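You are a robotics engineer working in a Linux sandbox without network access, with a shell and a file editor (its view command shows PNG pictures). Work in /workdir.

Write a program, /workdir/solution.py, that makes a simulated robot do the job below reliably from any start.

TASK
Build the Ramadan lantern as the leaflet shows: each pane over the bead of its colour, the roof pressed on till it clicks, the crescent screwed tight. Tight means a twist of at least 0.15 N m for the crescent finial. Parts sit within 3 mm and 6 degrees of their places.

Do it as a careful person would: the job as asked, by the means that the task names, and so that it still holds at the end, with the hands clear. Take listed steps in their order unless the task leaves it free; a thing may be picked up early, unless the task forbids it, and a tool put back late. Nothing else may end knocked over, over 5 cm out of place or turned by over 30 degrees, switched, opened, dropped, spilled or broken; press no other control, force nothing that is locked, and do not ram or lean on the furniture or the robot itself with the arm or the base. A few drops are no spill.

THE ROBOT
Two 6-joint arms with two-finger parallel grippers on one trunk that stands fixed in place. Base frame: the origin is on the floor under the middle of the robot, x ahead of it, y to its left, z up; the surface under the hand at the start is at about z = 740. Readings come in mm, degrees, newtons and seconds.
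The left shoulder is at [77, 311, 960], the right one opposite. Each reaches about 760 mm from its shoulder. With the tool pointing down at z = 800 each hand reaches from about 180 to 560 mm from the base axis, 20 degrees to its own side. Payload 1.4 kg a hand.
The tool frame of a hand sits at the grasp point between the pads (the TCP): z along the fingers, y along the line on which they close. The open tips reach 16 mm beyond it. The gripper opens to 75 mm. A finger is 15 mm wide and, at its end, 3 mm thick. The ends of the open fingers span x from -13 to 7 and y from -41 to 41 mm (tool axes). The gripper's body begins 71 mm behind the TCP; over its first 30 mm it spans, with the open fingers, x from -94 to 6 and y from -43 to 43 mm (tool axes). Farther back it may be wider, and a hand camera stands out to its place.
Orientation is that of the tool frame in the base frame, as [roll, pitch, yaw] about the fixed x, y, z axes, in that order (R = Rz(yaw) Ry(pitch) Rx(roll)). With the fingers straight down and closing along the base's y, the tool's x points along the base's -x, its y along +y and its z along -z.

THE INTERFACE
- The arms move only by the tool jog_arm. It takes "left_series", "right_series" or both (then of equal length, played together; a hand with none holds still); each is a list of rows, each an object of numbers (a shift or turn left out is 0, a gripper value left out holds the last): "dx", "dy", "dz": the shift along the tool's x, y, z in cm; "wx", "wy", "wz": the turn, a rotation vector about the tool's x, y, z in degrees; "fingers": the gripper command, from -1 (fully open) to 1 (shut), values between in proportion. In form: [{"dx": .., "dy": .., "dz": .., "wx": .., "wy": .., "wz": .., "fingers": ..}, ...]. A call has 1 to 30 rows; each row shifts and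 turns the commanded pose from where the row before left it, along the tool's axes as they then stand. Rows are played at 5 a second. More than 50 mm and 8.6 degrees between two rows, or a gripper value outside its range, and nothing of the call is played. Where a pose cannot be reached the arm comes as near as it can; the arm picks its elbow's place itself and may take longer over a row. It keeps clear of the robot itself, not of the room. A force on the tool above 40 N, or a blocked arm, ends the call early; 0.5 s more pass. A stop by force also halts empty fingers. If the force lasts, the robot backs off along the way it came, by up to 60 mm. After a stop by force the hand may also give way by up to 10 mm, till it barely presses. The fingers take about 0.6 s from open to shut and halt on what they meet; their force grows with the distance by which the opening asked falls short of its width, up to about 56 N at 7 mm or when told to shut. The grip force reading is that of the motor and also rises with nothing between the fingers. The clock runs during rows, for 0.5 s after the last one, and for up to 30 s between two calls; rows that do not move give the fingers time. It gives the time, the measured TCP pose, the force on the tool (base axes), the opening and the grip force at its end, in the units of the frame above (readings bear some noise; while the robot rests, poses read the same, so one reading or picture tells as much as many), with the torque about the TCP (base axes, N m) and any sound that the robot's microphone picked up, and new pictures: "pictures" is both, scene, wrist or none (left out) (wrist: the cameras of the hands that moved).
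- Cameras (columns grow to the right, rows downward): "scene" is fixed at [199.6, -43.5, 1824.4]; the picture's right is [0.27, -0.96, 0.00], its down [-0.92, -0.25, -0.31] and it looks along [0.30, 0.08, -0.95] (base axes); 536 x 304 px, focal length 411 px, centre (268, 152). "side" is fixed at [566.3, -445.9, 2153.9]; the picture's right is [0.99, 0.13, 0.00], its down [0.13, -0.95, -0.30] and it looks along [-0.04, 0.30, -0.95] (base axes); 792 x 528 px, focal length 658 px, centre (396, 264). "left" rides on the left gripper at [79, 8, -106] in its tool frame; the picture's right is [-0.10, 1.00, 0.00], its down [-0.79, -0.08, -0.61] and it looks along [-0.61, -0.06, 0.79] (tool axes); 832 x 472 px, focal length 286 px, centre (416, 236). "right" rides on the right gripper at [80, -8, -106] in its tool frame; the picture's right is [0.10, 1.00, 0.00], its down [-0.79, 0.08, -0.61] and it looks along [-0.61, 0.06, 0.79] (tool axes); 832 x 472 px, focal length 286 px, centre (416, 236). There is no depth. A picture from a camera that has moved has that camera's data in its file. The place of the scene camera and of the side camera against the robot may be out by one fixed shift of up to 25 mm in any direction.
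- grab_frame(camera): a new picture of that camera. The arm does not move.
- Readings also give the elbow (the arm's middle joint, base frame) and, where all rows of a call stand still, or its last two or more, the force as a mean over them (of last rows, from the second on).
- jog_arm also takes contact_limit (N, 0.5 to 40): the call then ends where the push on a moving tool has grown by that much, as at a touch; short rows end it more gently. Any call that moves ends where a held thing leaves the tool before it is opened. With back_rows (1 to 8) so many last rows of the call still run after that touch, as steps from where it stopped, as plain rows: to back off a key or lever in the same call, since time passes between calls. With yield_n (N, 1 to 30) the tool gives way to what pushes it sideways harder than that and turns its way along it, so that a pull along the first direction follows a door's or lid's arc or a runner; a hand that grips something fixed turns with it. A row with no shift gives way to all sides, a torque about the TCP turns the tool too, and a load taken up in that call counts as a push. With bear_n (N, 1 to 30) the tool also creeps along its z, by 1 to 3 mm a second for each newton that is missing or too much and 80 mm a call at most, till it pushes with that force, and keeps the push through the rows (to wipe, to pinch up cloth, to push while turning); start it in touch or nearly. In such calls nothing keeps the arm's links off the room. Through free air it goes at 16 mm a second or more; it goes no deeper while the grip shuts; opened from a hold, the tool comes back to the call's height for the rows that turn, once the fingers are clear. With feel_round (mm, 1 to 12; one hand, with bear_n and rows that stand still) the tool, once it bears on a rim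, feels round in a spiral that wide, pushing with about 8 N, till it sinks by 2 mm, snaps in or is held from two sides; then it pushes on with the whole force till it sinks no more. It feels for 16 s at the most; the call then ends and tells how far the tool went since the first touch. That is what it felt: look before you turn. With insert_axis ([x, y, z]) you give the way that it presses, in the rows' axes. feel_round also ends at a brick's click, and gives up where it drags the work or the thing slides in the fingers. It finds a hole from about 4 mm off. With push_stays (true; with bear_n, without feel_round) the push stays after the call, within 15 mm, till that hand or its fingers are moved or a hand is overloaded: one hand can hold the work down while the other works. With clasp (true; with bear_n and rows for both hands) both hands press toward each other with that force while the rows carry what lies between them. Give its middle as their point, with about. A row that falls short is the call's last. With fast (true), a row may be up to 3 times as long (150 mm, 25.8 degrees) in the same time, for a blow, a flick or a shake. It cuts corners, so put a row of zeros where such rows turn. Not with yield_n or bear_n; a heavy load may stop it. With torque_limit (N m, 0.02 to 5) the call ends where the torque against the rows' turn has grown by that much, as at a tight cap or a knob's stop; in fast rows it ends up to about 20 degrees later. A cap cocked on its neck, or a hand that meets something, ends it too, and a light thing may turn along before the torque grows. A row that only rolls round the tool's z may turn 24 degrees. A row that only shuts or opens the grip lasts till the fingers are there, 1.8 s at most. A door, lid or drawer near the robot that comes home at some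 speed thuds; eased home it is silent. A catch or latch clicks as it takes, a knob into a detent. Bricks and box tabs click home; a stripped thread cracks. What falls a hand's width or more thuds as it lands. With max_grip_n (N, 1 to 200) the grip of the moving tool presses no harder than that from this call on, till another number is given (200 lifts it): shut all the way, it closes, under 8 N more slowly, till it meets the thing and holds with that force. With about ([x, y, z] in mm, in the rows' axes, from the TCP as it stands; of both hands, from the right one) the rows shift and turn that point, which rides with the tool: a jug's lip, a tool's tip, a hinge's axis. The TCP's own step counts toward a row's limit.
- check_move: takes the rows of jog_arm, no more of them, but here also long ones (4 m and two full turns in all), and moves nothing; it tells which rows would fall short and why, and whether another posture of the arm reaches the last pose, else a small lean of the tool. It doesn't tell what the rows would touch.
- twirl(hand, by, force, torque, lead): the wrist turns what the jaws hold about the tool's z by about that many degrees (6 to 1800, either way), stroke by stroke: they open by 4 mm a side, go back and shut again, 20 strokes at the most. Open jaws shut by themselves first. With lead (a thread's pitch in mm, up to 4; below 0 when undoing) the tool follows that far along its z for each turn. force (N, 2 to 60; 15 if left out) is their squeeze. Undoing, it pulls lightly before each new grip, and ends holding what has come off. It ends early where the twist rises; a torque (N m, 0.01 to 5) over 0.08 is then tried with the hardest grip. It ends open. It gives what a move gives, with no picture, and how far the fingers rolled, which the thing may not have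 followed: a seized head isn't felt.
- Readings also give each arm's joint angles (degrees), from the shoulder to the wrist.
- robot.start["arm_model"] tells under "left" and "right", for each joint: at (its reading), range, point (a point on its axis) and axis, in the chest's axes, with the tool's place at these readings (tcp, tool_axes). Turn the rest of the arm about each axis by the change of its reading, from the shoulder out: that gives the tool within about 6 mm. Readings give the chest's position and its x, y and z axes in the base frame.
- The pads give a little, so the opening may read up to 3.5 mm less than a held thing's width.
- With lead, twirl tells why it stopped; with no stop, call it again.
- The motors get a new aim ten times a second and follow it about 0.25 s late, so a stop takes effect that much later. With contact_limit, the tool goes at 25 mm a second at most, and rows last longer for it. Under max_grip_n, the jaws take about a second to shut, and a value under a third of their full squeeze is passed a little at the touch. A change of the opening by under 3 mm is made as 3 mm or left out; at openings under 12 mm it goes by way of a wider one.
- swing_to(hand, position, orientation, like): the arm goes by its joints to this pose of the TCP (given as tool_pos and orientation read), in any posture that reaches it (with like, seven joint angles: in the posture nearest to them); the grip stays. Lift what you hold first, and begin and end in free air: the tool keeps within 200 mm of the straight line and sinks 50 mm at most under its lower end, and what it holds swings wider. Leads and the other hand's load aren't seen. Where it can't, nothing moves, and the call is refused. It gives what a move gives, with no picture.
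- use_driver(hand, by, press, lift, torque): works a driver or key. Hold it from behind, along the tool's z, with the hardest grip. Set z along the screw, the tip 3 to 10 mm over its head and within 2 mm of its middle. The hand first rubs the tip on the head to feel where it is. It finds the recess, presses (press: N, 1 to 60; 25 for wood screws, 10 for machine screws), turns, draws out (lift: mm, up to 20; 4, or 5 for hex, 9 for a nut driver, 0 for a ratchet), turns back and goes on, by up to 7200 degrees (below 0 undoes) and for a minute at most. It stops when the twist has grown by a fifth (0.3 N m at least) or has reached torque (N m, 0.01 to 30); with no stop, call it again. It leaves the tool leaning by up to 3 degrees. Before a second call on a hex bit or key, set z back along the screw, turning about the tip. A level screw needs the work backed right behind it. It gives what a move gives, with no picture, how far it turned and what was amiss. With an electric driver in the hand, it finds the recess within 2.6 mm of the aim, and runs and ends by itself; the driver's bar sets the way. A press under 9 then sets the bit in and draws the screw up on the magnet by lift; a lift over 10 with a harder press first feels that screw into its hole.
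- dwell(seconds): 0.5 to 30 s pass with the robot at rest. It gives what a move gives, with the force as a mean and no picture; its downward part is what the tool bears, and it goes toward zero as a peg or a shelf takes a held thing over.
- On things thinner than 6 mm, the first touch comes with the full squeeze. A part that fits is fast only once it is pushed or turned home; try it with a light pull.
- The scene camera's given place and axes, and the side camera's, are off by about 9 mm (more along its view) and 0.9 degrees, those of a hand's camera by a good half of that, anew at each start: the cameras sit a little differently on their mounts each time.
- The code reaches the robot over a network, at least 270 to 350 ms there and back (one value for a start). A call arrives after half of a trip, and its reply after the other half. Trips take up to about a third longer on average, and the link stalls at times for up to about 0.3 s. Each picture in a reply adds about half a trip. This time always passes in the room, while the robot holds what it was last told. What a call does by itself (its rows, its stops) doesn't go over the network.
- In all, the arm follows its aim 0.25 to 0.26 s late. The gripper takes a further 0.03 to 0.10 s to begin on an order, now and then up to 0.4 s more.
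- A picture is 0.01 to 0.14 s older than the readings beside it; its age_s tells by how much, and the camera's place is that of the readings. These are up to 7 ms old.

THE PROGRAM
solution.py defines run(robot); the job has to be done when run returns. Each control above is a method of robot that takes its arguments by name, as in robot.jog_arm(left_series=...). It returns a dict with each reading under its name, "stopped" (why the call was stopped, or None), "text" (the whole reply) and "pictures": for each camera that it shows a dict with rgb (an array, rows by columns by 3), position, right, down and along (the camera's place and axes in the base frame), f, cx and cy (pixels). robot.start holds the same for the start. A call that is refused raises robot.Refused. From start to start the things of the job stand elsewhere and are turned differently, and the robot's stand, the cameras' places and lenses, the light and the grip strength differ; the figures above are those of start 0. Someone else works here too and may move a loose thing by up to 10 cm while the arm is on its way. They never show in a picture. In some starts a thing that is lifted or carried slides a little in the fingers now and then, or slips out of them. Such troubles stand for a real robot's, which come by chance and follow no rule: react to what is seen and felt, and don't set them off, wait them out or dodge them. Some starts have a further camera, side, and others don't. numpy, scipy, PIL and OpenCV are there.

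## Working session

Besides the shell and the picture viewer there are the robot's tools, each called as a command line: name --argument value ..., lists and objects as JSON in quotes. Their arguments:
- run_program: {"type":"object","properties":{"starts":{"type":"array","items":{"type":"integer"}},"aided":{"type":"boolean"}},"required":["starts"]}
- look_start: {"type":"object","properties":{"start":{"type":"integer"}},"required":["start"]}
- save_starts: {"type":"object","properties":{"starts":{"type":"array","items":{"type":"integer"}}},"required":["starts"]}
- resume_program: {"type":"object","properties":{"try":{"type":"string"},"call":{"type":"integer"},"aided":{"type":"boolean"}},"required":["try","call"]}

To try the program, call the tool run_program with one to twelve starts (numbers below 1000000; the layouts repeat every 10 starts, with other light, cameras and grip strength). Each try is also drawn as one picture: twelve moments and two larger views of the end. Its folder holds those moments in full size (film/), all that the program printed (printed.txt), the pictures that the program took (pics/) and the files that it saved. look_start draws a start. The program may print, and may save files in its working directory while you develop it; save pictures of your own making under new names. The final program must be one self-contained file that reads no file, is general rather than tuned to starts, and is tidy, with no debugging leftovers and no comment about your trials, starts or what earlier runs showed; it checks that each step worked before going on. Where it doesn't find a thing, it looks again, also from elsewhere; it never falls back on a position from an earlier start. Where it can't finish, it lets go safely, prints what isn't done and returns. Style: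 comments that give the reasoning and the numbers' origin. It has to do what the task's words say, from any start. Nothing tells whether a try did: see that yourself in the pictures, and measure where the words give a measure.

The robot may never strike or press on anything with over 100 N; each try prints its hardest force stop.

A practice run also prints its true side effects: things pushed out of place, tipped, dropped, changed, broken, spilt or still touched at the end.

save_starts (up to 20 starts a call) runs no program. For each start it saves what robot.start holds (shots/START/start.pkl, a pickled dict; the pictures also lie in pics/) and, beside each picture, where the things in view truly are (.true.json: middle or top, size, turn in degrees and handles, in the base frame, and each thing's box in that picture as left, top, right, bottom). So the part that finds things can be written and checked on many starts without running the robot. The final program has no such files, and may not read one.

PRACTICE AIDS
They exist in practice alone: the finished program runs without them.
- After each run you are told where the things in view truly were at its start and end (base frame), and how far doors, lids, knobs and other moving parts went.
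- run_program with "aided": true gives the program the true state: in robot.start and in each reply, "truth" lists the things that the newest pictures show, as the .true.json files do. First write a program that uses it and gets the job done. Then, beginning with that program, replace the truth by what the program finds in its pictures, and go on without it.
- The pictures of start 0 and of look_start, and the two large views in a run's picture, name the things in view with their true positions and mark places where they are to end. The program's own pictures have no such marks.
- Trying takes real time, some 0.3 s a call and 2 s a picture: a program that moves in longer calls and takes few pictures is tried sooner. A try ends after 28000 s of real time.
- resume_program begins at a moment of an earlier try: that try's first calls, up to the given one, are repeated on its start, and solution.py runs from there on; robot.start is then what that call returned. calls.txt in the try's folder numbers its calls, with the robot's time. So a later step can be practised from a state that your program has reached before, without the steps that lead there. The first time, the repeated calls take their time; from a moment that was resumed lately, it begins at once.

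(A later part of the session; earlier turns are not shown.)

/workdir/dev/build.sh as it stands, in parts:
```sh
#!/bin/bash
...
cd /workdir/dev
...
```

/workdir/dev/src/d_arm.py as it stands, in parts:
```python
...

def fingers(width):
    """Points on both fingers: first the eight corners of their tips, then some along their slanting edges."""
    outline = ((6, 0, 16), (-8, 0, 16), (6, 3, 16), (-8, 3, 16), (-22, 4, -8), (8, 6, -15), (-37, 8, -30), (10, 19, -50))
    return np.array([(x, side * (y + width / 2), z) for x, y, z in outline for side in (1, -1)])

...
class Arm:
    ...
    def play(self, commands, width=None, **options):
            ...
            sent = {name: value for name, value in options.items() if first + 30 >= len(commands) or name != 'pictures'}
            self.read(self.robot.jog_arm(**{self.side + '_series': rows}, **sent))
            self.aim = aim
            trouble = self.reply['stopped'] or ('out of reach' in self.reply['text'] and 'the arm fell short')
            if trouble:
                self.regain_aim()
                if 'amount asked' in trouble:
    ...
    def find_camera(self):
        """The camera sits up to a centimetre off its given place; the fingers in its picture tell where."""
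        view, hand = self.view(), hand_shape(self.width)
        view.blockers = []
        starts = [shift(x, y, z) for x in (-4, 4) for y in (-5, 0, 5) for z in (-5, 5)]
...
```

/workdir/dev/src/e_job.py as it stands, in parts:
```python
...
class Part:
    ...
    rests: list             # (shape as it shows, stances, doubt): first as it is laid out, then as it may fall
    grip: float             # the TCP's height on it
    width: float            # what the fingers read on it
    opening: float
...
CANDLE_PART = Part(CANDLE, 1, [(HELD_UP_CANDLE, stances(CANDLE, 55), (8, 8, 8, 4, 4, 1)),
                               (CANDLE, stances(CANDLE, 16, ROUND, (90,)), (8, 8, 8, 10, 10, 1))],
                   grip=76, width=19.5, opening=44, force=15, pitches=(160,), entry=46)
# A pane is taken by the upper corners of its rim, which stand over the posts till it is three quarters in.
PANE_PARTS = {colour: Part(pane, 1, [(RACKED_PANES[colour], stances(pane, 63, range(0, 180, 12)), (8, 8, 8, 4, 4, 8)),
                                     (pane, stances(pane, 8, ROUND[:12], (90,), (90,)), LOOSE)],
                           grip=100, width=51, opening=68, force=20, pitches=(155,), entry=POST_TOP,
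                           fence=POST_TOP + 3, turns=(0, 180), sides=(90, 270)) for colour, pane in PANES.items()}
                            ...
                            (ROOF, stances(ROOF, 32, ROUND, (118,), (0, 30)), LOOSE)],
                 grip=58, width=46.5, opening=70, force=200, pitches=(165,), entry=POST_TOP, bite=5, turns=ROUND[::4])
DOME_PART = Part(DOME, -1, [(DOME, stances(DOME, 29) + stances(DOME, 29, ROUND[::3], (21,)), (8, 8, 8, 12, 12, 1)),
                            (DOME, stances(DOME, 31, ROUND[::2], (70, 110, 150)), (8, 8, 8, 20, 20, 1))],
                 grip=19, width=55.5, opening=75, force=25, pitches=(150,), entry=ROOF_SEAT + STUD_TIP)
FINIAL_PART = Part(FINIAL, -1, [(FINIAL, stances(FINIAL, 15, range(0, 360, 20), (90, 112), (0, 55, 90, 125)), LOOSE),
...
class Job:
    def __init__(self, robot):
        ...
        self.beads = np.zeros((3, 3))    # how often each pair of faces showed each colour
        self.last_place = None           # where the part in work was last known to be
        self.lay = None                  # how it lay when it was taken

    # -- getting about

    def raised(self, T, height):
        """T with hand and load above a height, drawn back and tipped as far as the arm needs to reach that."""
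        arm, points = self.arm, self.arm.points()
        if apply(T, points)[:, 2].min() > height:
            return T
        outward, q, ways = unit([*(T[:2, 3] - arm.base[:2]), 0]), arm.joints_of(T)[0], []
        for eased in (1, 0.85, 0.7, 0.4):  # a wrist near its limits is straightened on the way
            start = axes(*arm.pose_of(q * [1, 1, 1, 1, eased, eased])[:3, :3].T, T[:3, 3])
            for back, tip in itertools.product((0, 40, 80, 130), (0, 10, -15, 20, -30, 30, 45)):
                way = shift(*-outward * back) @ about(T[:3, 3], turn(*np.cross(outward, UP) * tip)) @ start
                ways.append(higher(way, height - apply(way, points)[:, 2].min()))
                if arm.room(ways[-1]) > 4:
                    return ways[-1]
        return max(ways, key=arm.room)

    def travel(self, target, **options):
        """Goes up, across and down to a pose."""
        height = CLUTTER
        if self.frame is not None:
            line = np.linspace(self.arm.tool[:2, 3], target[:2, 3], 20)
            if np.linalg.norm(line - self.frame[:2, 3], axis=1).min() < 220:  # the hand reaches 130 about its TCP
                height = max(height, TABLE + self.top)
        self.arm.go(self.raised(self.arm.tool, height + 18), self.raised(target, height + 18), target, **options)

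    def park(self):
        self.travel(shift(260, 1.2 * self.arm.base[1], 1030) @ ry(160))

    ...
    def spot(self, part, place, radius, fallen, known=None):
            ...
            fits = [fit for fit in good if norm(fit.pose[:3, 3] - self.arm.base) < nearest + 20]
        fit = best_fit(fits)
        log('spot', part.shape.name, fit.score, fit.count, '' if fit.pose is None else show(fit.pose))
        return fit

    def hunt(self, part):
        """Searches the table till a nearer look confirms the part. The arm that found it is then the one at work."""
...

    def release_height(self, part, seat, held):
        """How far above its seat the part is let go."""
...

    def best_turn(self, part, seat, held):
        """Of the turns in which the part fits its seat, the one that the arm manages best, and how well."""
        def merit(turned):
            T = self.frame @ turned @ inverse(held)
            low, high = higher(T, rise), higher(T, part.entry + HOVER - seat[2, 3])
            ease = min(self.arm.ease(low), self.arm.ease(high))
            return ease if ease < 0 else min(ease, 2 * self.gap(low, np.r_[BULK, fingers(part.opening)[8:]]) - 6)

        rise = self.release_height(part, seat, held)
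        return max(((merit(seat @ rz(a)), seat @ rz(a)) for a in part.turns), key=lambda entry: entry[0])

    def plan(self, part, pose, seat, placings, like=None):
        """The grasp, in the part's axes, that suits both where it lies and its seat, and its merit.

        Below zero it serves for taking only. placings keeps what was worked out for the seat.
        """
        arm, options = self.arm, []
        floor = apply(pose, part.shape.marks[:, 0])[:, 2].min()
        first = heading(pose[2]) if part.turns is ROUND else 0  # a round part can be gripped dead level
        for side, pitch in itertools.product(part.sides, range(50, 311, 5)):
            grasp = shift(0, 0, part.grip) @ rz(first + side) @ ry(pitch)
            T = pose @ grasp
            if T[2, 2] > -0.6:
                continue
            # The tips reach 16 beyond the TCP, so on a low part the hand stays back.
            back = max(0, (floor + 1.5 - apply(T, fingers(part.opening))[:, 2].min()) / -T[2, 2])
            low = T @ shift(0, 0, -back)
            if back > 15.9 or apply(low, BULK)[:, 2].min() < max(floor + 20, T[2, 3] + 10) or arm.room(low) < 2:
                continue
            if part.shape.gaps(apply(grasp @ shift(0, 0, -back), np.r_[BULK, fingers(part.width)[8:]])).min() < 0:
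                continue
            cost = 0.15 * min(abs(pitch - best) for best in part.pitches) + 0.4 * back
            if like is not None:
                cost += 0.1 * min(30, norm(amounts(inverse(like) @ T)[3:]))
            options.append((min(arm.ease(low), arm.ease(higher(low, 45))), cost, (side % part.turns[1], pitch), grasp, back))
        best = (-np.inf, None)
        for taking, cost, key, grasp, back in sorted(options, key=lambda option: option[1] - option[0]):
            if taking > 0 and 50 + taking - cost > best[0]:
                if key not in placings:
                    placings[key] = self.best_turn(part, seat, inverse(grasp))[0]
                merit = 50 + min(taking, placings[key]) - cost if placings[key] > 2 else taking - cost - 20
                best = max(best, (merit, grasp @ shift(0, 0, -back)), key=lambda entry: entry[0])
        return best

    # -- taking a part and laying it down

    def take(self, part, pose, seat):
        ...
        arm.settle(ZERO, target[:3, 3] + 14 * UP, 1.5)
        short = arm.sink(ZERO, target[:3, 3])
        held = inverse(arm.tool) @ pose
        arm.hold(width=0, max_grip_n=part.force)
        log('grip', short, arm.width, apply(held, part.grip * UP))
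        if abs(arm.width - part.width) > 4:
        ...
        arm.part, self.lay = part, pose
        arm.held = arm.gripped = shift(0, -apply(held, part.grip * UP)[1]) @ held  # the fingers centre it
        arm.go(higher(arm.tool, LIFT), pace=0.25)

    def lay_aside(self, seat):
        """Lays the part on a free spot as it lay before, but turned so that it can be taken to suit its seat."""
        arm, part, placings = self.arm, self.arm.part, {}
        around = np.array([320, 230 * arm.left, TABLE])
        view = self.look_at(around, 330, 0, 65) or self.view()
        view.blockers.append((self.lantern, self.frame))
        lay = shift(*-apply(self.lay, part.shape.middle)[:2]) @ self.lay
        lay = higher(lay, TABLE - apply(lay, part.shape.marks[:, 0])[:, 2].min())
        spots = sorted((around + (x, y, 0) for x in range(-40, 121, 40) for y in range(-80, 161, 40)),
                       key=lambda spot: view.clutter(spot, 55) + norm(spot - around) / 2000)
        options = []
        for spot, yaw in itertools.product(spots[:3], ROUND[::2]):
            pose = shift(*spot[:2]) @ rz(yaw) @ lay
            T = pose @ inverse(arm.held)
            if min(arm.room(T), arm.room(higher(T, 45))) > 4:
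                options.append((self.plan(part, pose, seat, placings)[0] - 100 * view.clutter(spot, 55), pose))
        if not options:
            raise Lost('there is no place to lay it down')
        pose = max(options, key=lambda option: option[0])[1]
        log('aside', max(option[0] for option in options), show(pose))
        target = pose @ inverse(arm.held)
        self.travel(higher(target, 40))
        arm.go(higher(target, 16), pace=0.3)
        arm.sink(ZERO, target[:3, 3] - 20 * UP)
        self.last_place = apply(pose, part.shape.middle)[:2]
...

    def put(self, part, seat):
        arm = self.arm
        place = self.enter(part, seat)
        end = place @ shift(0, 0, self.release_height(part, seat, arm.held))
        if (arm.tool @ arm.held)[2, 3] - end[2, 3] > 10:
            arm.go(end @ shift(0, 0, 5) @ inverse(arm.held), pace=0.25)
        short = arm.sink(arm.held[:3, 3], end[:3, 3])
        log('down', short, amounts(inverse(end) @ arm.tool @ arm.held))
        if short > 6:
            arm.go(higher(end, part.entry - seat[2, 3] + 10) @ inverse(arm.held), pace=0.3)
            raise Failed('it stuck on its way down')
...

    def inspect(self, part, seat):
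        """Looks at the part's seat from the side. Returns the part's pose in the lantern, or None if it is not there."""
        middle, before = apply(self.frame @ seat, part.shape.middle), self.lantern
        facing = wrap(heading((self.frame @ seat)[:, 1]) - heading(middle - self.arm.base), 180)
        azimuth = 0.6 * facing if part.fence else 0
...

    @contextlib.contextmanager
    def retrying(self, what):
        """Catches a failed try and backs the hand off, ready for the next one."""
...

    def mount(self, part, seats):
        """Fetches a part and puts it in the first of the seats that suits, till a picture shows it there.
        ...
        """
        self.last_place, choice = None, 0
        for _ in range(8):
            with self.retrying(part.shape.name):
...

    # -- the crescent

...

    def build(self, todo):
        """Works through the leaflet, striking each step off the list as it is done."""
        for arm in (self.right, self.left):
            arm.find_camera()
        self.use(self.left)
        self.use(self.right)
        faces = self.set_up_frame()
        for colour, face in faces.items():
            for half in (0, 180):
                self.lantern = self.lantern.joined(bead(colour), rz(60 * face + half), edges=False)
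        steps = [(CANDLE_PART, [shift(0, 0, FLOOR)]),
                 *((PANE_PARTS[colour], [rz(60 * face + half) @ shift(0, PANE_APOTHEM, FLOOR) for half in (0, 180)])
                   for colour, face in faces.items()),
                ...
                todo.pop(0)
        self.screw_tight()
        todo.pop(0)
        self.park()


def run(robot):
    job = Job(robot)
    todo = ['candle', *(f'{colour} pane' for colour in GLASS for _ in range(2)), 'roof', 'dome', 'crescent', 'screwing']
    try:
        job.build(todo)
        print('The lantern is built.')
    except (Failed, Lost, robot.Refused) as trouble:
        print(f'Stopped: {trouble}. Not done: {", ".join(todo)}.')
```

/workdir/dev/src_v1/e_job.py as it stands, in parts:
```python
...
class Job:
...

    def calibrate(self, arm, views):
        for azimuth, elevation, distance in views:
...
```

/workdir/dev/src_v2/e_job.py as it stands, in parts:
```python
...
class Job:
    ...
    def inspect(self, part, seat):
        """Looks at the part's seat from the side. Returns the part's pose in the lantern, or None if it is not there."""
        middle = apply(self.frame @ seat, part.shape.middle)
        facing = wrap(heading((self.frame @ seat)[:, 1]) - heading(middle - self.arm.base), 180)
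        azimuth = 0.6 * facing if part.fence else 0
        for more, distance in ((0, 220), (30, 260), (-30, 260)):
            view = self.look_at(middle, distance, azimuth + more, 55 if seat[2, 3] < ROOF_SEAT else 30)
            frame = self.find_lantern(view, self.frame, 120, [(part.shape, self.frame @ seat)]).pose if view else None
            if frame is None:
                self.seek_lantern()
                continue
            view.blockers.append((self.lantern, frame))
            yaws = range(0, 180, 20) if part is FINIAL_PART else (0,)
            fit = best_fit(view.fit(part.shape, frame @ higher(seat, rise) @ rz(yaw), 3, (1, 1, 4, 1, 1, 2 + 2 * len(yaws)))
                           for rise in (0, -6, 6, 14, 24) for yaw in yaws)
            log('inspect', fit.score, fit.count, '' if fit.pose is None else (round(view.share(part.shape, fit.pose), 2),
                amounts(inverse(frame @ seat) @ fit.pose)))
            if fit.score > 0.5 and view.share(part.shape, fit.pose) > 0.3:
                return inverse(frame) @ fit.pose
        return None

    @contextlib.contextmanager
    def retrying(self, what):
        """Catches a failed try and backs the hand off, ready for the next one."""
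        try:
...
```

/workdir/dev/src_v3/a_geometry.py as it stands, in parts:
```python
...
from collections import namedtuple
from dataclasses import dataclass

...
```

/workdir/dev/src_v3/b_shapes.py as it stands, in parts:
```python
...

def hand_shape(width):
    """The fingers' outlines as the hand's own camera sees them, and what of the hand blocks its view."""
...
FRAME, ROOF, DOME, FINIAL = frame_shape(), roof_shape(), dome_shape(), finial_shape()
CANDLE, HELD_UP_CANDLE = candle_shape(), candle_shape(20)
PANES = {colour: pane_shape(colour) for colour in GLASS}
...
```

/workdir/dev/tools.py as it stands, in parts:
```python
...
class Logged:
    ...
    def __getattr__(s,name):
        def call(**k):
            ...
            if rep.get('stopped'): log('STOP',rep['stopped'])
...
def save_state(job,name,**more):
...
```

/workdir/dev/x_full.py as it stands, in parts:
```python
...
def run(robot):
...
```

```bash
cd /workdir/dev; python - <<'E'
from ed import *
sub(B,'''def hand_shape(width):''','''def wick_shape():
    s = Shape('wick', CANDLE_HEIGHT)
    s.turned([(0.8, CANDLE_HEIGHT + 1), (0.8, CANDLE_HEIGHT + 6)], 12)
    s.solids = candle_shape().solids
    return s


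def hand_shape(width):''')
sub(B,"CANDLE, HELD_UP_CANDLE = candle_shape(), candle_shape(20)","CANDLE, HELD_UP_CANDLE, WICK = candle_shape(), candle_shape(20), wick_shape()")
sub(D,'''            self.read(self.robot.jog_arm(**{self.side + '_series': rows}, **sent))
''','''            try:
                self.read(self.robot.jog_arm(**{self.side + '_series': rows}, **sent))
            except self.robot.Refused as refusal:
                raise Failed(str(refusal)) from refusal
''')
sub(D,'''def fingers(width):''','''PAD = np.array([(-7, 0, 15), (5, 0, 15), (0, 0, 8), (0, 0, 0)])  # points between the pads, from the tips to the TCP


def fingers(width):''')
cut(D,"        view, hand = self.view(), hand_shape(self.width)\n","    def calibrate","""        for width in (50, 30, None):
            view, hand = self.view(), hand_shape(self.width)
            view.blockers = []
            starts = [shift(x, y, z) for x in (-4, 4) for y in (-5, 0, 5) for z in (-5, 5)]
            fit = best_fit(view.fit(hand, self.tool @ s, 8, (6, 6, 6, 0.4, 0.4, 0.4), solid=False) for s in starts)
            if fit.score > 0.7:
                self.mount = inverse(fit.pose) @ view.camera
                return
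            self.hold(width=width)
        print(f'The {self.side} fingers do not show clearly; going by the given place of their camera.')

""")
sub(J,"    grip: float             # the TCP's height on it\n","    grips: tuple            # the TCP's height on it, best first\n")
sub(J,"grip=76,","grips=(76,),"); sub(J,"grip=100,","grips=(100, 84),"); sub(J,"grip=58,","grips=(58,),"); sub(J,"grip=19,","grips=(19,),"); sub(J,"grip=8,","grips=(8,),")
sub(J,"(pane, stances(pane, 8, ROUND[:12], (90,), (90,)), LOOSE)],","""(pane, stances(pane, 8, ROUND, (90,), (90,)) + stances(pane, 30, ROUND, (65,), (90,))
                                      + stances(pane, 48, ROUND, (35,), (90,)), LOOSE)],""")
sub(J,"(CANDLE, stances(CANDLE, 16, ROUND, (90,)), (8, 8, 8, 10, 10, 1))],","(CANDLE, stances(CANDLE, 16, ROUND, (90,)) + stances(CANDLE, 30, ROUND[::2], (65,)), LOOSE)],")
sub(J,'''        fit = best_fit(fits)
        log('spot\'''','''        fit = best_fit(fits)
        if fit.score > 0 and (part.fence or part is CANDLE_PART):
            fit = fit._replace(pose=self.right_way_up(view, part, fit.pose, known))
        log('spot\'''')
sub(J,'''    def hunt(self, part):''','''    def right_way_up(self, view, part, pose, known):
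        """A fallen candle's top is where the wick shows. A pane's is whichever end is higher, or else the farther one."""
        def merit(T):
            kept = 0 if known is None else T[:3, 2] @ known[:3, 2]
            if part.fence:
                return T[:3, 2] @ (4 * UP + unit(T[:3, 3] - self.arm.base)) + 0.3 * kept
            wick = view.fit(WICK, T, 1.5, (0.5, 0.5, 0.5, 0.2, 0.2, 0.2))
            log('wick', wick.score, wick.count)
            return (wick.score if wick.count else 0.4) + 0.07 * kept + 3 * (T[2, 2] > 0.9)

        return max(pose, pose @ about(part.shape.middle, ry(180)), key=merit)

    def hunt(self, part):''')
cut(J,'    def release_height(self','    # -- taking a part and laying it down','''    def best_turn(self, part, seat, held):
        """The turn in its seat that the arm manages best: its merit, its pose, and how far above it the part is let go."""
        def merit(turned, rise):
            T = self.frame @ turned @ inverse(held)
            low, high = higher(T, rise), higher(T, part.entry + HOVER - seat[2, 3])
            ease = min(self.arm.ease(low), self.arm.ease(high))
            return ease if ease < 0 else min(ease, 2 * self.gap(low, np.r_[BULK, fingers(part.opening)[8:]]) - 6)

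        # A pane slides down its grooves by itself once it is 25 in.
        rise = max(0, part.fence - apply(seat @ inverse(held), fingers(part.width))[:, 2].min())
        for rise in np.arange(rise, max(rise + 1, part.fence - seat[2, 3] - 28), 16):
            best = max(((merit(seat @ rz(a), rise), seat @ rz(a), rise) for a in part.turns), key=lambda entry: entry[0])
            if best[0] > 3:
                break
        return best

    def plan(self, part, pose, seat, placings, like=None):
        """The grasp, in the part's axes, that suits both where it lies and its seat, and its merit.

        Below zero it serves for taking only. placings keeps what was worked out for the seat.
        """
        arm, options = self.arm, []
        floor = apply(pose, part.shape.marks[:, 0])[:, 2].min()
        first = heading(pose[2]) if part.turns is ROUND else 0  # a round part can be gripped dead level
        hand = np.r_[BULK, fingers(part.opening)]
        for grip, side, pitch in itertools.product(part.grips, part.sides, range(50, 311, 5)):
            grasp = shift(0, 0, grip) @ rz(first + side) @ ry(pitch)
            T = pose @ grasp
            if T[2, 2] > -0.6:
                continue
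            # The tips reach 16 beyond the TCP, so on a low part the hand stays back.
            back = max(0, (floor + 1.5 - apply(T, fingers(part.opening))[:, 2].min()) / -T[2, 2])
            low, drawn = T @ shift(0, 0, -back), grasp @ shift(0, 0, -back)
            if apply(low, BULK)[:, 2].min() < max(floor + 20, T[2, 3] + 10) or arm.room(low) < 2:
                continue
            if part.shape.gaps(apply(drawn, PAD)).min() > 0.8 or part.shape.gaps(apply(drawn, np.r_[BULK, fingers(part.width)[8:]])).min() < 0:
                continue
            if norm((low - self.frame)[:2, 3]) < 250 and min(self.gap(higher(low, rise), hand) for rise in (0, 45, 90)) < 5:
                continue
            cost = 0.15 * min(abs(pitch - best) for best in part.pitches) + 0.4 * back + 4 * part.grips.index(grip)
            if like is not None:
                cost += 0.1 * min(30, norm(amounts(inverse(like) @ T)[3:]))
            options.append((min(arm.ease(low), arm.ease(higher(low, 45))), cost, (grip, side % part.turns[1], pitch), grasp, drawn))
        best = (-np.inf, None)
        for taking, cost, key, grasp, drawn in sorted(options, key=lambda option: option[1] - option[0]):
            if taking > 0 and 50 + taking - cost > best[0]:
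                if key not in placings:
                    placing, _, rise = self.best_turn(part, seat, inverse(grasp))
                    placings[key] = placing, 0.2 * max(0, rise - 30)
                placing, drop = placings[key]
                merit = 50 + min(taking, placing) - cost - drop if placing > 2 else taking - cost - 20
                best = max(best, (merit, drawn), key=lambda entry: entry[0])
        return best

''')
sub(J,'''        short = arm.sink(ZERO, target[:3, 3])
        held = inverse(arm.tool) @ pose
''','''        # A flat pane is only 4 high, about the error in height, so there the tips go down till they touch.
        flat = part.fence and apply(pose, part.shape.marks[:, 0])[:, 2].min() > apply(target, fingers(0))[:, 2].min() - 3
        short = arm.sink(ZERO, target[:3, 3] - 7 * flat * UP)
        held = inverse(arm.tool) @ (higher(pose, short - 7) if flat else pose)
''')
sub(J,"log('grip', short, arm.width, apply(held, part.grip * UP))","log('grip', short, arm.width, apply(held, part.grips[0] * UP))")
sub(J,"shift(0, -apply(held, part.grip * UP)[1]) @ held","shift(0, -apply(held, part.grips[0] * UP)[1]) @ held")
cut(J,'    def lay_aside(self, seat):','        target = pose @ inverse(arm.held)\n        self.travel(higher(target, 40))','''    def lay_aside(self, seat):
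        """Sets the part down on a free spot, upright or as it lay before, so that it can be taken to suit its seat.

        If there is no such spot, it goes back where it came from.
        """
        arm, part, placings, options = self.arm, self.arm.part, {}, []
        around = np.array([320, 230 * arm.left, TABLE])
        view = self.look_at(around, 330, 0, 65) or self.view()
        view.blockers.append((self.lantern, self.frame))
        spots = sorted((around + (x, y, 0) for x in range(-40, 121, 40) for y in range(-80, 121, 40)),
                       key=lambda spot: view.clutter(spot, 55) + norm(spot - around) / 2000)
        lay = shift(*-apply(self.lay, part.shape.middle)[:2]) @ self.lay
        lay = higher(lay, TABLE - apply(lay, part.shape.marks[:, 0])[:, 2].min())
        lays = [lay] * (lay[2, 2] < 0.4) + [shift(0, 0, TABLE)] * (not part.fence)
        for spot, lay, yaw in itertools.product(spots[:4], lays, ROUND[::2]):
            pose = shift(*spot[:2]) @ rz(yaw) @ lay
            T = pose @ inverse(arm.held)
            lowest = min(apply(T, BULK), key=lambda point: point[2])
            if min(arm.room(T), arm.room(higher(T, 45)), self.gap(T, BULK) - 15, lowest[2] - TABLE - 15) > 4:
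                clutter = view.clutter(spot, 55) + view.clutter([*lowest[:2], TABLE], 55)
                options.append((self.plan(part, pose, seat, placings)[0] - 60 * clutter, pose))
        merit, pose = max(options, key=lambda option: option[0], default=(0, self.lay))
        log('aside', merit, show(pose))
''')
sub(J,'''    def put(self, part, seat):
        arm = self.arm
        place = self.enter(part, seat)
        end = place @ shift(0, 0, self.release_height(part, seat, arm.held))
''','''    def put(self, part, seat):
        arm = self.arm
        end = self.enter(part, seat)
        end = end @ shift(0, 0, self.best_turn(replace(part, turns=(0,)), seat, arm.held)[2])
''')
sub(A,"from dataclasses import dataclass","from dataclasses import dataclass, replace")
sub(J,'''    def inspect(self, part, seat):''','''    def push_down(self, seat, rise):
        """Pushes a pane that hangs in its grooves home with the shut fingertips."""
        arm, top = self.arm, self.frame @ seat @ shift(0, 0, PANE_HEIGHT)
        T = max((top @ rz(side) @ ry(pitch) @ shift(0, 0, -16) for side in (90, 270) for pitch in range(150, 211, 10)),
                key=lambda T: min(arm.ease(T), arm.ease(higher(T, rise + 20)), self.gap(T, BULK)) + 20 * -T[2, 2])
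        self.travel(higher(T, rise + 20), width=0)
        arm.sink(16 * UP, top[:3, 3])
        arm.go(higher(T, rise + 20), pace=0.4)

    def inspect(self, part, seat):''')
cut(J,'''            arm = self.arm
            if arm.part:
                arm.check_load()''','    def mount(self','''            arm = self.arm
            with contextlib.suppress(Failed):
                if arm.part:
                    arm.check_load()
                    if not arm.part:
                        self.last_place = arm.tool[:2, 3]
                arm.go(higher(arm.tool, 30), pace=0.4)

''')
cut(J,"        self.last_place, choice = None, 0\n","    # -- the crescent",'''        self.last_place = None
        for _ in range(10):
            with self.retrying(part.shape.name):
                if self.top == POST_TOP and self.astray()[0] > 45:
                    worker = self.arm
                    self.use(self.right if worker is self.left else self.left)
                    self.sight(0, 55, 280)
                    self.bring_frame()
                    self.use(worker)
                    self.sight(0, 55, 280)
                if not self.arm.part:
                    pose = self.hunt(part)
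                    self.take(part, pose, next((s for s in seats[:-1] if self.plan(part, pose, s, {})[0] > 0), seats[-1]))
                for choice, seat in enumerate(seats):
                    merit, turned, rise = self.best_turn(part, seat, self.arm.held)
                    log('turn', merit, choice, rise)
                    if merit >= 1:
                        break
                else:
                    self.lay_aside(seats[-1])
                    continue
                self.arm.heard = ''
                self.put(part, turned)
                self.last_place = self.frame[:2, 3]
                if not self.seated(part, turned):
                    raise Failed('it is not in its place')
                self.top = max(self.top, seats.pop(choice)[2, 3] + 2 * part.shape.middle[2])
                return
        raise Lost('it could not be put in its place')

''')
sub(J,'''    @contextlib.contextmanager
    def retrying''','''    def seated(self, part, seat):
        """Whether pictures show the part down in its seat. If so, it counts as part of the lantern from now on."""
        for _ in range(4):
            found = self.inspect(part, seat)
            if found is None:
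                return False
            rise = found[2, 3] - seat[2, 3]
            if rise < 3.5 or part is FINIAL_PART:  # that one is still to be turned
                if part is not FINIAL_PART:
                    self.lantern = self.lantern.joined(part.shape, seat, edges=part in (ROOF_PART, DOME_PART))
                return True
            if part.fence:
                with self.retrying('pushing the pane home'):
                    self.push_down(seat, rise)
        raise Lost('it stays too high')

    @contextlib.contextmanager
    def retrying''')
cut(J,"        middle, before = apply(self.frame @ seat, part.shape.middle), self.lantern\n","    def seated(",'''        middle = apply(self.frame @ seat, part.shape.middle)
        facing = wrap(heading((self.frame @ seat)[:, 1]) - heading(middle - self.arm.base), 180)
        azimuth = 0.6 * facing if part.fence else 0
        whole = self.lantern.joined(part.shape, seat, edges=False)  # the part hides some of the lantern
        for more, distance in ((0, 220), (30, 260), (-30, 260)):
            view = self.look_at(middle, distance, azimuth + more, 55 if seat[2, 3] < ROOF_SEAT else 30)
            frame = self.find_lantern(view, self.frame, lantern=whole).pose if view else None
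            if frame is None:
                continue
            view.blockers.append((self.lantern, frame))
            yaws = range(0, 180, 20) if part is FINIAL_PART else (0,)
            fits = [view.fit(part.shape, frame @ higher(seat, rise) @ rz(yaw), 3, (1, 1, 4, 1, 1, 2 + 2 * len(yaws)))
                    for rise in (0, -6, 6, 14, 24, *range(34, 85 * (part.fence > 0), 10)) for yaw in yaws]
            fit = best_fit(fits)
            log('inspect', fit.score, fit.count, '' if fit.pose is None else (round(float(view.share(part.shape, fit.pose)), 2),
                amounts(inverse(frame @ seat) @ fit.pose)))
            if fit.score > 0.5 and view.share(part.shape, fit.pose) > 0.3:
                return inverse(frame) @ fit.pose
        self.seek_lantern()
        return None

''')
E
grep -n "def find_lantern" -A22 src/e_job.py
```

```text
162:    def find_lantern(self, view, guess, radius=120):
163-        """The lantern in a picture: at the guess, or else wherever it has been moved within the radius."""
164-        fit = view.refit(self.lantern, guess, (8, 8, 8, 2, 2, 3), good=0.72, tries=4)
165-        if fit.score < 0.72 or fit.count < 100:
166-            poses = view.search(self.lantern, stances(FRAME, POST_TOP / 2, range(0, 60, 6)), guess[:2, 3], radius)
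167-            fits = [view.fit(self.lantern, T, 6, (20, 20, 20, 5, 5, 6)) for T in poses]
168-            found = best_fit(f for f in fits if f.count > 150 and angle(f.pose[:3, 2], UP) < 10)
169-            if found.score > max(0.64, fit.score + 0.05):
170-                # Its edges look the same every 60 degrees; beads and panes tell the faces apart.
171-                turns = [found.pose @ rz(a) for a in range(0, 360, 60)]
172-                pose = max(turns, key=lambda T: view.colours(self.lantern, T).sum() - angle(T[:3, 0], guess[:3, 0]) / 90)
173-                fit = view.fit(self.lantern, pose, 1.5)
174-        log('lantern', fit.score, fit.count, '' if fit.pose is None else show(fit.pose))
175-        if fit.score < 0.6 or fit.count < 100:
176-            return NO_FIT
177-        if self.frame is not None and norm(fit.pose[:2, 3] - self.frame[:2, 3]) > 25:
178-            self.moved()
179-        self.frame = self.level(fit.pose)
180-        return fit
181-
182-    def follow_lantern(self, view):
183-        """The lantern's pose as a near picture shows it. With little of it in view, its last place counts for much."""
184-        fit = view.fit(self.lantern, self.frame, 4, (3.5, 3.5, 2.5, 0.8, 0.8, 1.5), pivot=shift(0, 0, self.top))
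```

```bash
cd /workdir/dev; python - <<'E'
from ed import *
cut(J,'    def best_turn(self','    def plan(self','''    def release(self, part, seat, held):
        """How well the arm manages to put a part in a seat, and how far above the seat it lets go."""
        T, hand = self.frame @ seat @ inverse(held), np.r_[BULK, fingers(part.opening)[8:]]
        entering = self.arm.ease(higher(T, part.entry + HOVER - seat[2, 3]))
        least = max(0, part.fence - apply(seat @ inverse(held), fingers(part.width))[:, 2].min())
        # A pane that is 25 in slides down its grooves by itself, but the less it falls the better.
        for rise in np.arange(least, max(least + 1, part.fence - seat[2, 3] - 28), 16):
            merit = min(entering, self.arm.ease(higher(T, rise)), 20 - 0.3 * (rise - least))
            if merit > 0:
                merit = min(merit, 2 * self.gap(higher(T, rise), hand) - 6)
            if merit > 3 or entering < 0:
                break
        return merit, rise

    def best_turn(self, part, seat, held):
        """Of the turns in which the part fits its seat, the one that the arm manages best, and how well."""
        return max(((self.release(part, seat @ rz(a), held)[0], seat @ rz(a)) for a in part.turns), key=lambda entry: entry[0])

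''')
sub(J,'''                    placing, _, rise = self.best_turn(part, seat, inverse(grasp))
                    placings[key] = placing, 0.2 * max(0, rise - 30)
                placing, drop = placings[key]
                merit = 50 + min(taking, placing) - cost - drop if placing > 2 else taking - cost - 20
''','''                    placings[key] = self.best_turn(part, seat, inverse(grasp))[0]
                merit = 50 + min(taking, placings[key]) - cost if placings[key] > 2 else taking - cost - 20
''')
sub(J,'''        end = self.enter(part, seat)
        end = end @ shift(0, 0, self.best_turn(replace(part, turns=(0,)), seat, arm.held)[2])
''','''        place = self.enter(part, seat)
        end = place @ shift(0, 0, self.release(part, seat, arm.held)[1])
''')
sub(A,"from dataclasses import dataclass, replace","from dataclasses import dataclass")
sub(J,'''                    merit, turned, rise = self.best_turn(part, seat, self.arm.held)
                    log('turn', merit, choice, rise)''','''                    merit, turned = self.best_turn(part, seat, self.arm.held)
                    log('turn', merit, choice)''')
sub(J,"    def inspect(self, part, seat):","    def inspect(self, part, seat, azimuth=0.0):")
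sub(J,'''        azimuth = 0.6 * facing if part.fence else 0
        whole = self.lantern.joined(part.shape, seat, edges=False)  # the part hides some of the lantern
''','''        azimuth += 0.6 * facing if part.fence else 0
''')
sub(J,'''            frame = self.find_lantern(view, self.frame, lantern=whole).pose if view else None
            if frame is None:
                continue
            view.blockers.append((self.lantern, frame))
''','''            if view is None:
                continue
            view.blockers.append((part.shape, self.frame @ seat))
            frame = self.find_lantern(view, self.frame).pose
            if frame is None:
                continue
            view.blockers[-1] = (self.lantern, frame)
''')
sub(J,'''        for _ in range(4):
            found = self.inspect(part, seat)
''','''        for azimuth in (0, 20, -20, 40):
            found = self.inspect(part, seat, azimuth)
''')
cut(J,"    def build(self, todo):","        for colour, face in faces.items():",'''    def build(self, todo):
        """Works through the leaflet, striking each step off the list as it is done."""
        for arm in (self.right, self.left):
            arm.find_camera()
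        self.use(self.left)
        for _ in range(3):
            with self.retrying('setting up the frame'):
                faces = self.set_up_frame()
                break
        else:
            raise Lost('the frame could not be set up')
''')
sub(J,'''        self.seek_lantern()
        for view in ((0, 50, 300), (-45''','''        self.use(self.right)
        self.seek_lantern()
        for view in ((0, 50, 300), (-45''')
cut(J,"        self.screw_tight()\n        todo.pop(0)\n","def run(robot)",'''        self.screw_tight()
        todo.pop(0)

    def clear_away(self):
        """Sets down whatever is still held and takes the hand away."""
        with contextlib.suppress(Failed):
            if self.arm.part:
                self.lay_aside(shift(0, 0, FLOOR))
        with contextlib.suppress(Failed):
            self.park()


''')
sub(J,'''        print(f'Stopped: {trouble}. Not done: {", ".join(todo)}.')''','''        print(f'Stopped at the {todo[0]}: {trouble}. Not done: {", ".join(todo)}.')
    job.clear_away()''')
sub(J,"except (Failed, Lost, robot.Refused) as trouble:","except (Failed, Lost) as trouble:")
E
cat > x_drop.py <<'E'
# dev: the program lets parts fall on purpose, to practise getting them back
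def inject(job_cls,robot):
    rng=np.random.default_rng(int(abs(robot.start['left_tool_pos'][0]*1000+robot.start['right_ft_force'][0]*100+robot.start['pictures']['left']['rgb'].sum()))%2**31)
    todo=dict(DROPS); h0=job_cls.hover; m1=job_cls.mount
    def hover(job,part,seat):
        n=part.shape.name
        if todo.get(n,0)>0:
            todo[n]-=1; arm=job.arm; mode=rng.choice(MODES)
            if mode>0:
                over=higher(job.frame@seat,part.entry-seat[2,3]+HOVER)@inverse(arm.held)
                a=job.raised(arm.tool,TABLE+max(130,job.top)+18); 
                if mode==1: arm.go(a)
                else:
                    f=rng.uniform(.15,.62); b=job.raised(shift(*(f*(over-a)[:2,3]))@a,TABLE+max(130,job.top)+18); arm.go(a,b)
            log('DROP',n,mode,show(arm.tool)); arm.hold(width=part.opening); arm.robot.dwell(seconds=2); arm.width=0; arm.part=None; job.last_place=arm.tool[:2,3]
            raise Failed('dropped on purpose')
        return h0(job,part,seat)
    def mount(job,part,seats):
        try: return m1(job,part,seats)
        except Lost as e:
            log('LOST',part.shape.name,e); job.clear_away(); 
            if part in (ROOF_PART,DOME_PART,FINIAL_PART): raise
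            seats.pop(0)
    job_cls.hover=hover; job_cls.mount=mount
_run2=_run
def _run(R):
    inject(Job,R); _run2(R)
E
cat > x_d1.py <<'E'
DROPS={'candle':1,'red pane':1,'green pane':1,'blue pane':1,'roof':1,'dome':1,'finial':1}; MODES=[0,1,2,2]
Job.screw_tight=lambda job: None
E
cat >> tools.py <<'E'
def watch_paths():
    j0=Job.__init__; f0=Arm.follow
    def init(job,robot): j0(job,robot); job.left.job=job.right.job=job
    def follow(arm,path,*a,**k):
        job=arm.__dict__.get('job')
        if job is not None and job.frame is not None and len(path)>30 and 'torque_limit' not in k and len(path)<40:
            g=[job.gap(arm.true_pose(q),arm.points()) for q in [arm.q,*path]]
            if min(g)<min(g[0],g[-1],8)-2: log('NEAR',min(g),int(np.argmin(g)),g[0],g[-1])
        return f0(arm,path,*a,**k)
    Job.__init__=init; Arm.follow=follow
E
sed -i "s/if k not in('robot','reply','part')/if k not in('robot','reply','part','job')/; s/and l!='taken'\]/and l!='taken' and 'head pan' not in l]/" tools.py
sed -i 's/instrument(); R=/instrument(); watch_paths(); R=/' x_full.py
sed -n '/def set_up_frame/,/def spot/p' src/e_job.py; ./build.sh x_full.py
cat > g5.py <<'E'
from lib import *
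log=lambda *a:None
R=records('027_start120'); rep=[r for r in R if r['kind']=='call'][-1]['rep']
job=Job(FakeRobot(rep)); job.frame=shift(312,10,TABLE)@rz(38); job.arm=job.left
part=PANE_PARTS['red']
for xy in ((480,330),(400,200),(560,420)):
  for tilt in (0,35,65,90):
    row=[]; t=time.time()
    for yaw in (-90,-45,0,45,90):
        pose=shift(*xy,TABLE+2)@rz(yaw+heading(np.array([*xy,0])-job.left.base))@ry(tilt)@rz(90)
        m,g=job.plan(part,pose,rz(240)@shift(0,52,FLOOR),{}); row.append((round(m) if g is not None else None, g is not None and (round(angle(g[:3,2],UP)),round(g[2,3]))))
    print(xy,tilt,row,round(time.time()-t,1))
part=CANDLE_PART
for yaw in range(0,360,45):
    t=time.time(); pose=shift(430,250,TABLE+10)@rz(yaw)@ry(90); m,g=job.plan(part,pose,shift(0,0,FLOOR),{}); print(yaw,m,g is not None and angle(g[:3,2],UP),time.time()-t)
E
python g5.py
```

```text
    def set_up_frame(self):
        """Finds the frame, brings it in reach and returns the first of the two opposite faces for each colour."""
        self.use(self.right)
        self.seek_lantern()
        for view in ((0, 50, 300), (-45, 45, 280), (40, 60, 280)):
            self.sight(*view)
        self.bring_frame()
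        for view in ((-60, 45, 280), (50, 65, 260), (10, 35, 300)):
            self.sight(*view)
        self.use(self.left)
        for count, view in enumerate(((0, 50, 330), (60, 45, 280), (-50, 65, 260), (20, 70, 230)) * 2):
            self.sight(*view)
            totals = sorted((self.beads[order, range(3)].sum(), order) for order in itertools.permutations(range(3)))
            if count >= 3 and totals[-1][0] > totals[-2][0] + 1.5:
                log('beads', self.beads.round(1).tolist())
                return dict(zip(GLASS, totals[-1][1]))
        raise Failed('the beads could not be told apart')

    # -- finding a part

    def spot(self, part, place, radius, fallen, known=None):
1785 ../solution.py
(480, 330) 0 [(65, (155, 100)), (67, (155, 100)), (67, (155, 100)), (67, (155, 100)), (65, (155, 100))] 0.1
(480, 330) 35 [(67, (155, 100)), (64, (140, 100)), (63, (135, 100)), (64, (140, 100)), (67, (155, 100))] 0.2
(480, 330) 65 [(63, (135, 100)), (47, (115, 84)), (40, (110, 84)), (47, (115, 84)), (63, (135, 100))] 0.2
(480, 330) 90 [(44, (120, 94)), (-20, (80, 97)), (-19, (75, 96)), (-20, (80, 97)), (44, (120, 94))] 0.2
(400, 200) 0 [(65, (155, 100)), (67, (155, 100)), (67, (155, 100)), (67, (155, 100)), (65, (155, 100))] 0.4
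(400, 200) 35 [(66, (150, 100)), (66, (150, 100)), (65, (145, 100)), (66, (150, 100)), (67, (155, 100))] 0.3
(400, 200) 65 [(56, (120, 100)), (57, (125, 100)), (54, (120, 100)), (57, (125, 100)), (65, (145, 100))] 0.3
(400, 200) 90 [(-20, (85, 99)), (-17, (95, 101)), (-16, (90, 100)), (-17, (95, 101)), (47, (125, 96))] 0.3
(560, 420) 0 [(None, False), (67, (155, 100)), (67, (155, 100)), (67, (155, 100)), (None, False)] 0.1
(560, 420) 35 [(41, (120, 84)), (51, (115, 100)), (52, (120, 84)), (51, (115, 100)), (41, (120, 84))] 0.1
(560, 420) 65 [(-24, (80, 100)), (-14, (80, 100)), (-11, (80, 100)), (-14, (80, 100)), (-24, (80, 100))] 0.1
(560, 420) 90 [(-32, (60, 91)), (-25, (55, 89)), (-23, (55, 89)), (-25, (55, 89)), (-32, (60, 91))] 0.1
0 -13.733100925497453 90.0 0.1275925636291504
45 40.40014047755655 100.0 0.19375061988830566
90 43.358224242391714 125.00000000000001 0.28463029861450195
135 46.52454566890427 130.0 0.18762540817260742
180 44.96606141697326 125.00000000000004 0.22669410705566406
225 43.18899968312918 125.00000000000004 0.33310484886169434
270 43.358224242391714 125.00000000000001 0.316486120223999
315 40.40014047755656 100.0 0.16286230087280273
```

```bash
cd /workdir/dev; python - <<'E'
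from ed import *
cut(D,"    outline = ((6, 0, 16), (-8, 0, 16)","    return np.array([(x, side","""    outline = [(6, 0, 16), (-8, 0, 16), (6, 3, 16), (-8, 3, 16)]
    for z in range(-8, -60, -10):
        outline += [(0.66 * z - 18, 4, z), (9, max(5, -0.37 * z), z)]
""")
E
python g5.py | tail -12;  ./build.sh x_full.py x_drop.py x_d1.py
```

```text
(560, 420) 0 [(None, False), (67, (155, 100)), (67, (155, 100)), (67, (155, 100)), (None, False)] 0.1
(560, 420) 35 [(41, (120, 84)), (51, (115, 100)), (52, (120, 84)), (51, (115, 100)), (41, (120, 84))] 0.1
(560, 420) 65 [(-24, (80, 100)), (-14, (80, 100)), (-11, (80, 100)), (-14, (80, 100)), (-24, (80, 100))] 0.1
(560, 420) 90 [(-32, (60, 91)), (-25, (55, 89)), (-23, (55, 89)), (-25, (55, 89)), (-32, (60, 91))] 0.1
0 -13.733100925497453 90.0 0.11664700508117676
45 40.40014047755655 100.0 0.16681408882141113
90 43.358224242391714 125.00000000000001 0.3056831359863281
135 47.065152794140516 130.0 0.14312410354614258
180 41.78641480451155 125.00000000000004 0.24272942543029785
225 43.72389376679787 130.0 0.34632205963134766
270 43.358224242391714 125.00000000000001 0.3469967842102051
315 40.40014047755656 100.0 0.17698407173156738
1816 ../solution.py
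```

```bash
cd /workdir/dev; python - <<'E'
from ed import *
sub(J,"T, hand = self.frame @ seat @ inverse(held), np.r_[BULK, fingers(part.opening)[8:]]","T, hand = self.frame @ seat @ inverse(held), np.r_[BULK, fingers(part.opening)[8:], fingers(part.width)[8:]]")
E
python g5.py | tail -12;  ./build.sh x_full.py x_drop.py x_d1.py
```

```text
(560, 420) 0 [(None, False), (62, (155, 100)), (62, (155, 100)), (62, (155, 100)), (None, False)] 0.1
(560, 420) 35 [(41, (120, 84)), (51, (115, 100)), (52, (120, 84)), (51, (115, 100)), (41, (120, 84))] 0.1
(560, 420) 65 [(-24, (80, 100)), (-14, (80, 100)), (-11, (80, 100)), (-14, (80, 100)), (-24, (80, 100))] 0.2
(560, 420) 90 [(-32, (60, 91)), (-25, (55, 89)), (-23, (55, 89)), (-25, (55, 89)), (-32, (60, 91))] 0.2
0 -13.733100925497453 90.0 0.1444861888885498
45 40.40014047755655 100.0 0.17850780487060547
90 43.358224242391714 125.00000000000001 0.29356861114501953
135 43.081755840821856 125.00000000000001 0.20726919174194336
180 38.79838355317298 125.00000000000004 0.24577784538269043
225 40.40014047755655 100.0 0.4232940673828125
270 43.358224242391714 125.00000000000001 0.38489747047424316
315 40.40014047755656 100.0 0.22220730781555176
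1816 ../solution.py
```

```bash
cd /workdir/dev; python - <<'E'
from ed import *
sub(D,"outline += [(0.66 * z - 18, 4, z), (9, max(5, -0.37 * z), z)]","outline += [(0.66 * z - 18, 4, z), (9, 3, z), (9, 3 - 0.3 * z, z)]")
E
python g5.py;  ./build.sh x_full.py x_drop.py x_d1.py
```

```text
(480, 330) 0 [(62, (155, 100)), (62, (155, 100)), (62, (155, 100)), (62, (155, 100)), (62, (155, 100))] 0.2
(480, 330) 35 [(62, (155, 100)), (61, (140, 100)), (60, (135, 100)), (61, (140, 100)), (62, (155, 100))] 0.2
(480, 330) 65 [(61, (140, 100)), (47, (115, 84)), (40, (110, 84)), (47, (115, 84)), (61, (140, 100))] 0.2
(480, 330) 90 [(44, (120, 94)), (-20, (80, 97)), (-19, (75, 96)), (-20, (80, 97)), (44, (120, 94))] 0.2
(400, 200) 0 [(62, (155, 100)), (62, (155, 100)), (62, (155, 100)), (62, (155, 100)), (62, (155, 100))] 0.5
(400, 200) 35 [(62, (150, 100)), (62, (150, 100)), (61, (145, 100)), (62, (150, 100)), (62, (155, 100))] 0.4
(400, 200) 65 [(56, (120, 100)), (57, (125, 100)), (54, (120, 100)), (57, (125, 100)), (61, (145, 100))] 0.4
(400, 200) 90 [(-20, (85, 99)), (-17, (95, 101)), (-16, (90, 100)), (-17, (95, 101)), (46, (125, 96))] 0.4
(560, 420) 0 [(None, False), (62, (155, 100)), (62, (155, 100)), (62, (155, 100)), (None, False)] 0.1
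(560, 420) 35 [(41, (120, 84)), (51, (115, 100)), (52, (120, 84)), (51, (115, 100)), (41, (120, 84))] 0.1
(560, 420) 65 [(-24, (80, 100)), (-14, (80, 100)), (-11, (80, 100)), (-14, (80, 100)), (-24, (80, 100))] 0.2
(560, 420) 90 [(-32, (60, 91)), (-25, (55, 89)), (-23, (55, 89)), (-25, (55, 89)), (-32, (60, 91))] 0.2
0 -13.733100925497453 90.0 0.1498243808746338
45 -14.71444588749064 95.0 0.17117094993591309
90 43.358224242391714 125.00000000000001 0.30463600158691406
135 43.081755840821856 125.00000000000001 0.2222461700439453
180 38.79838355317298 125.00000000000004 0.29694318771362305
225 35.67374640093509 125.00000000000004 0.47151803970336914
270 43.358224242391714 125.00000000000001 0.3882744312286377
315 -14.209798799893086 95.0 0.22372078895568848
1816 ../solution.py
```

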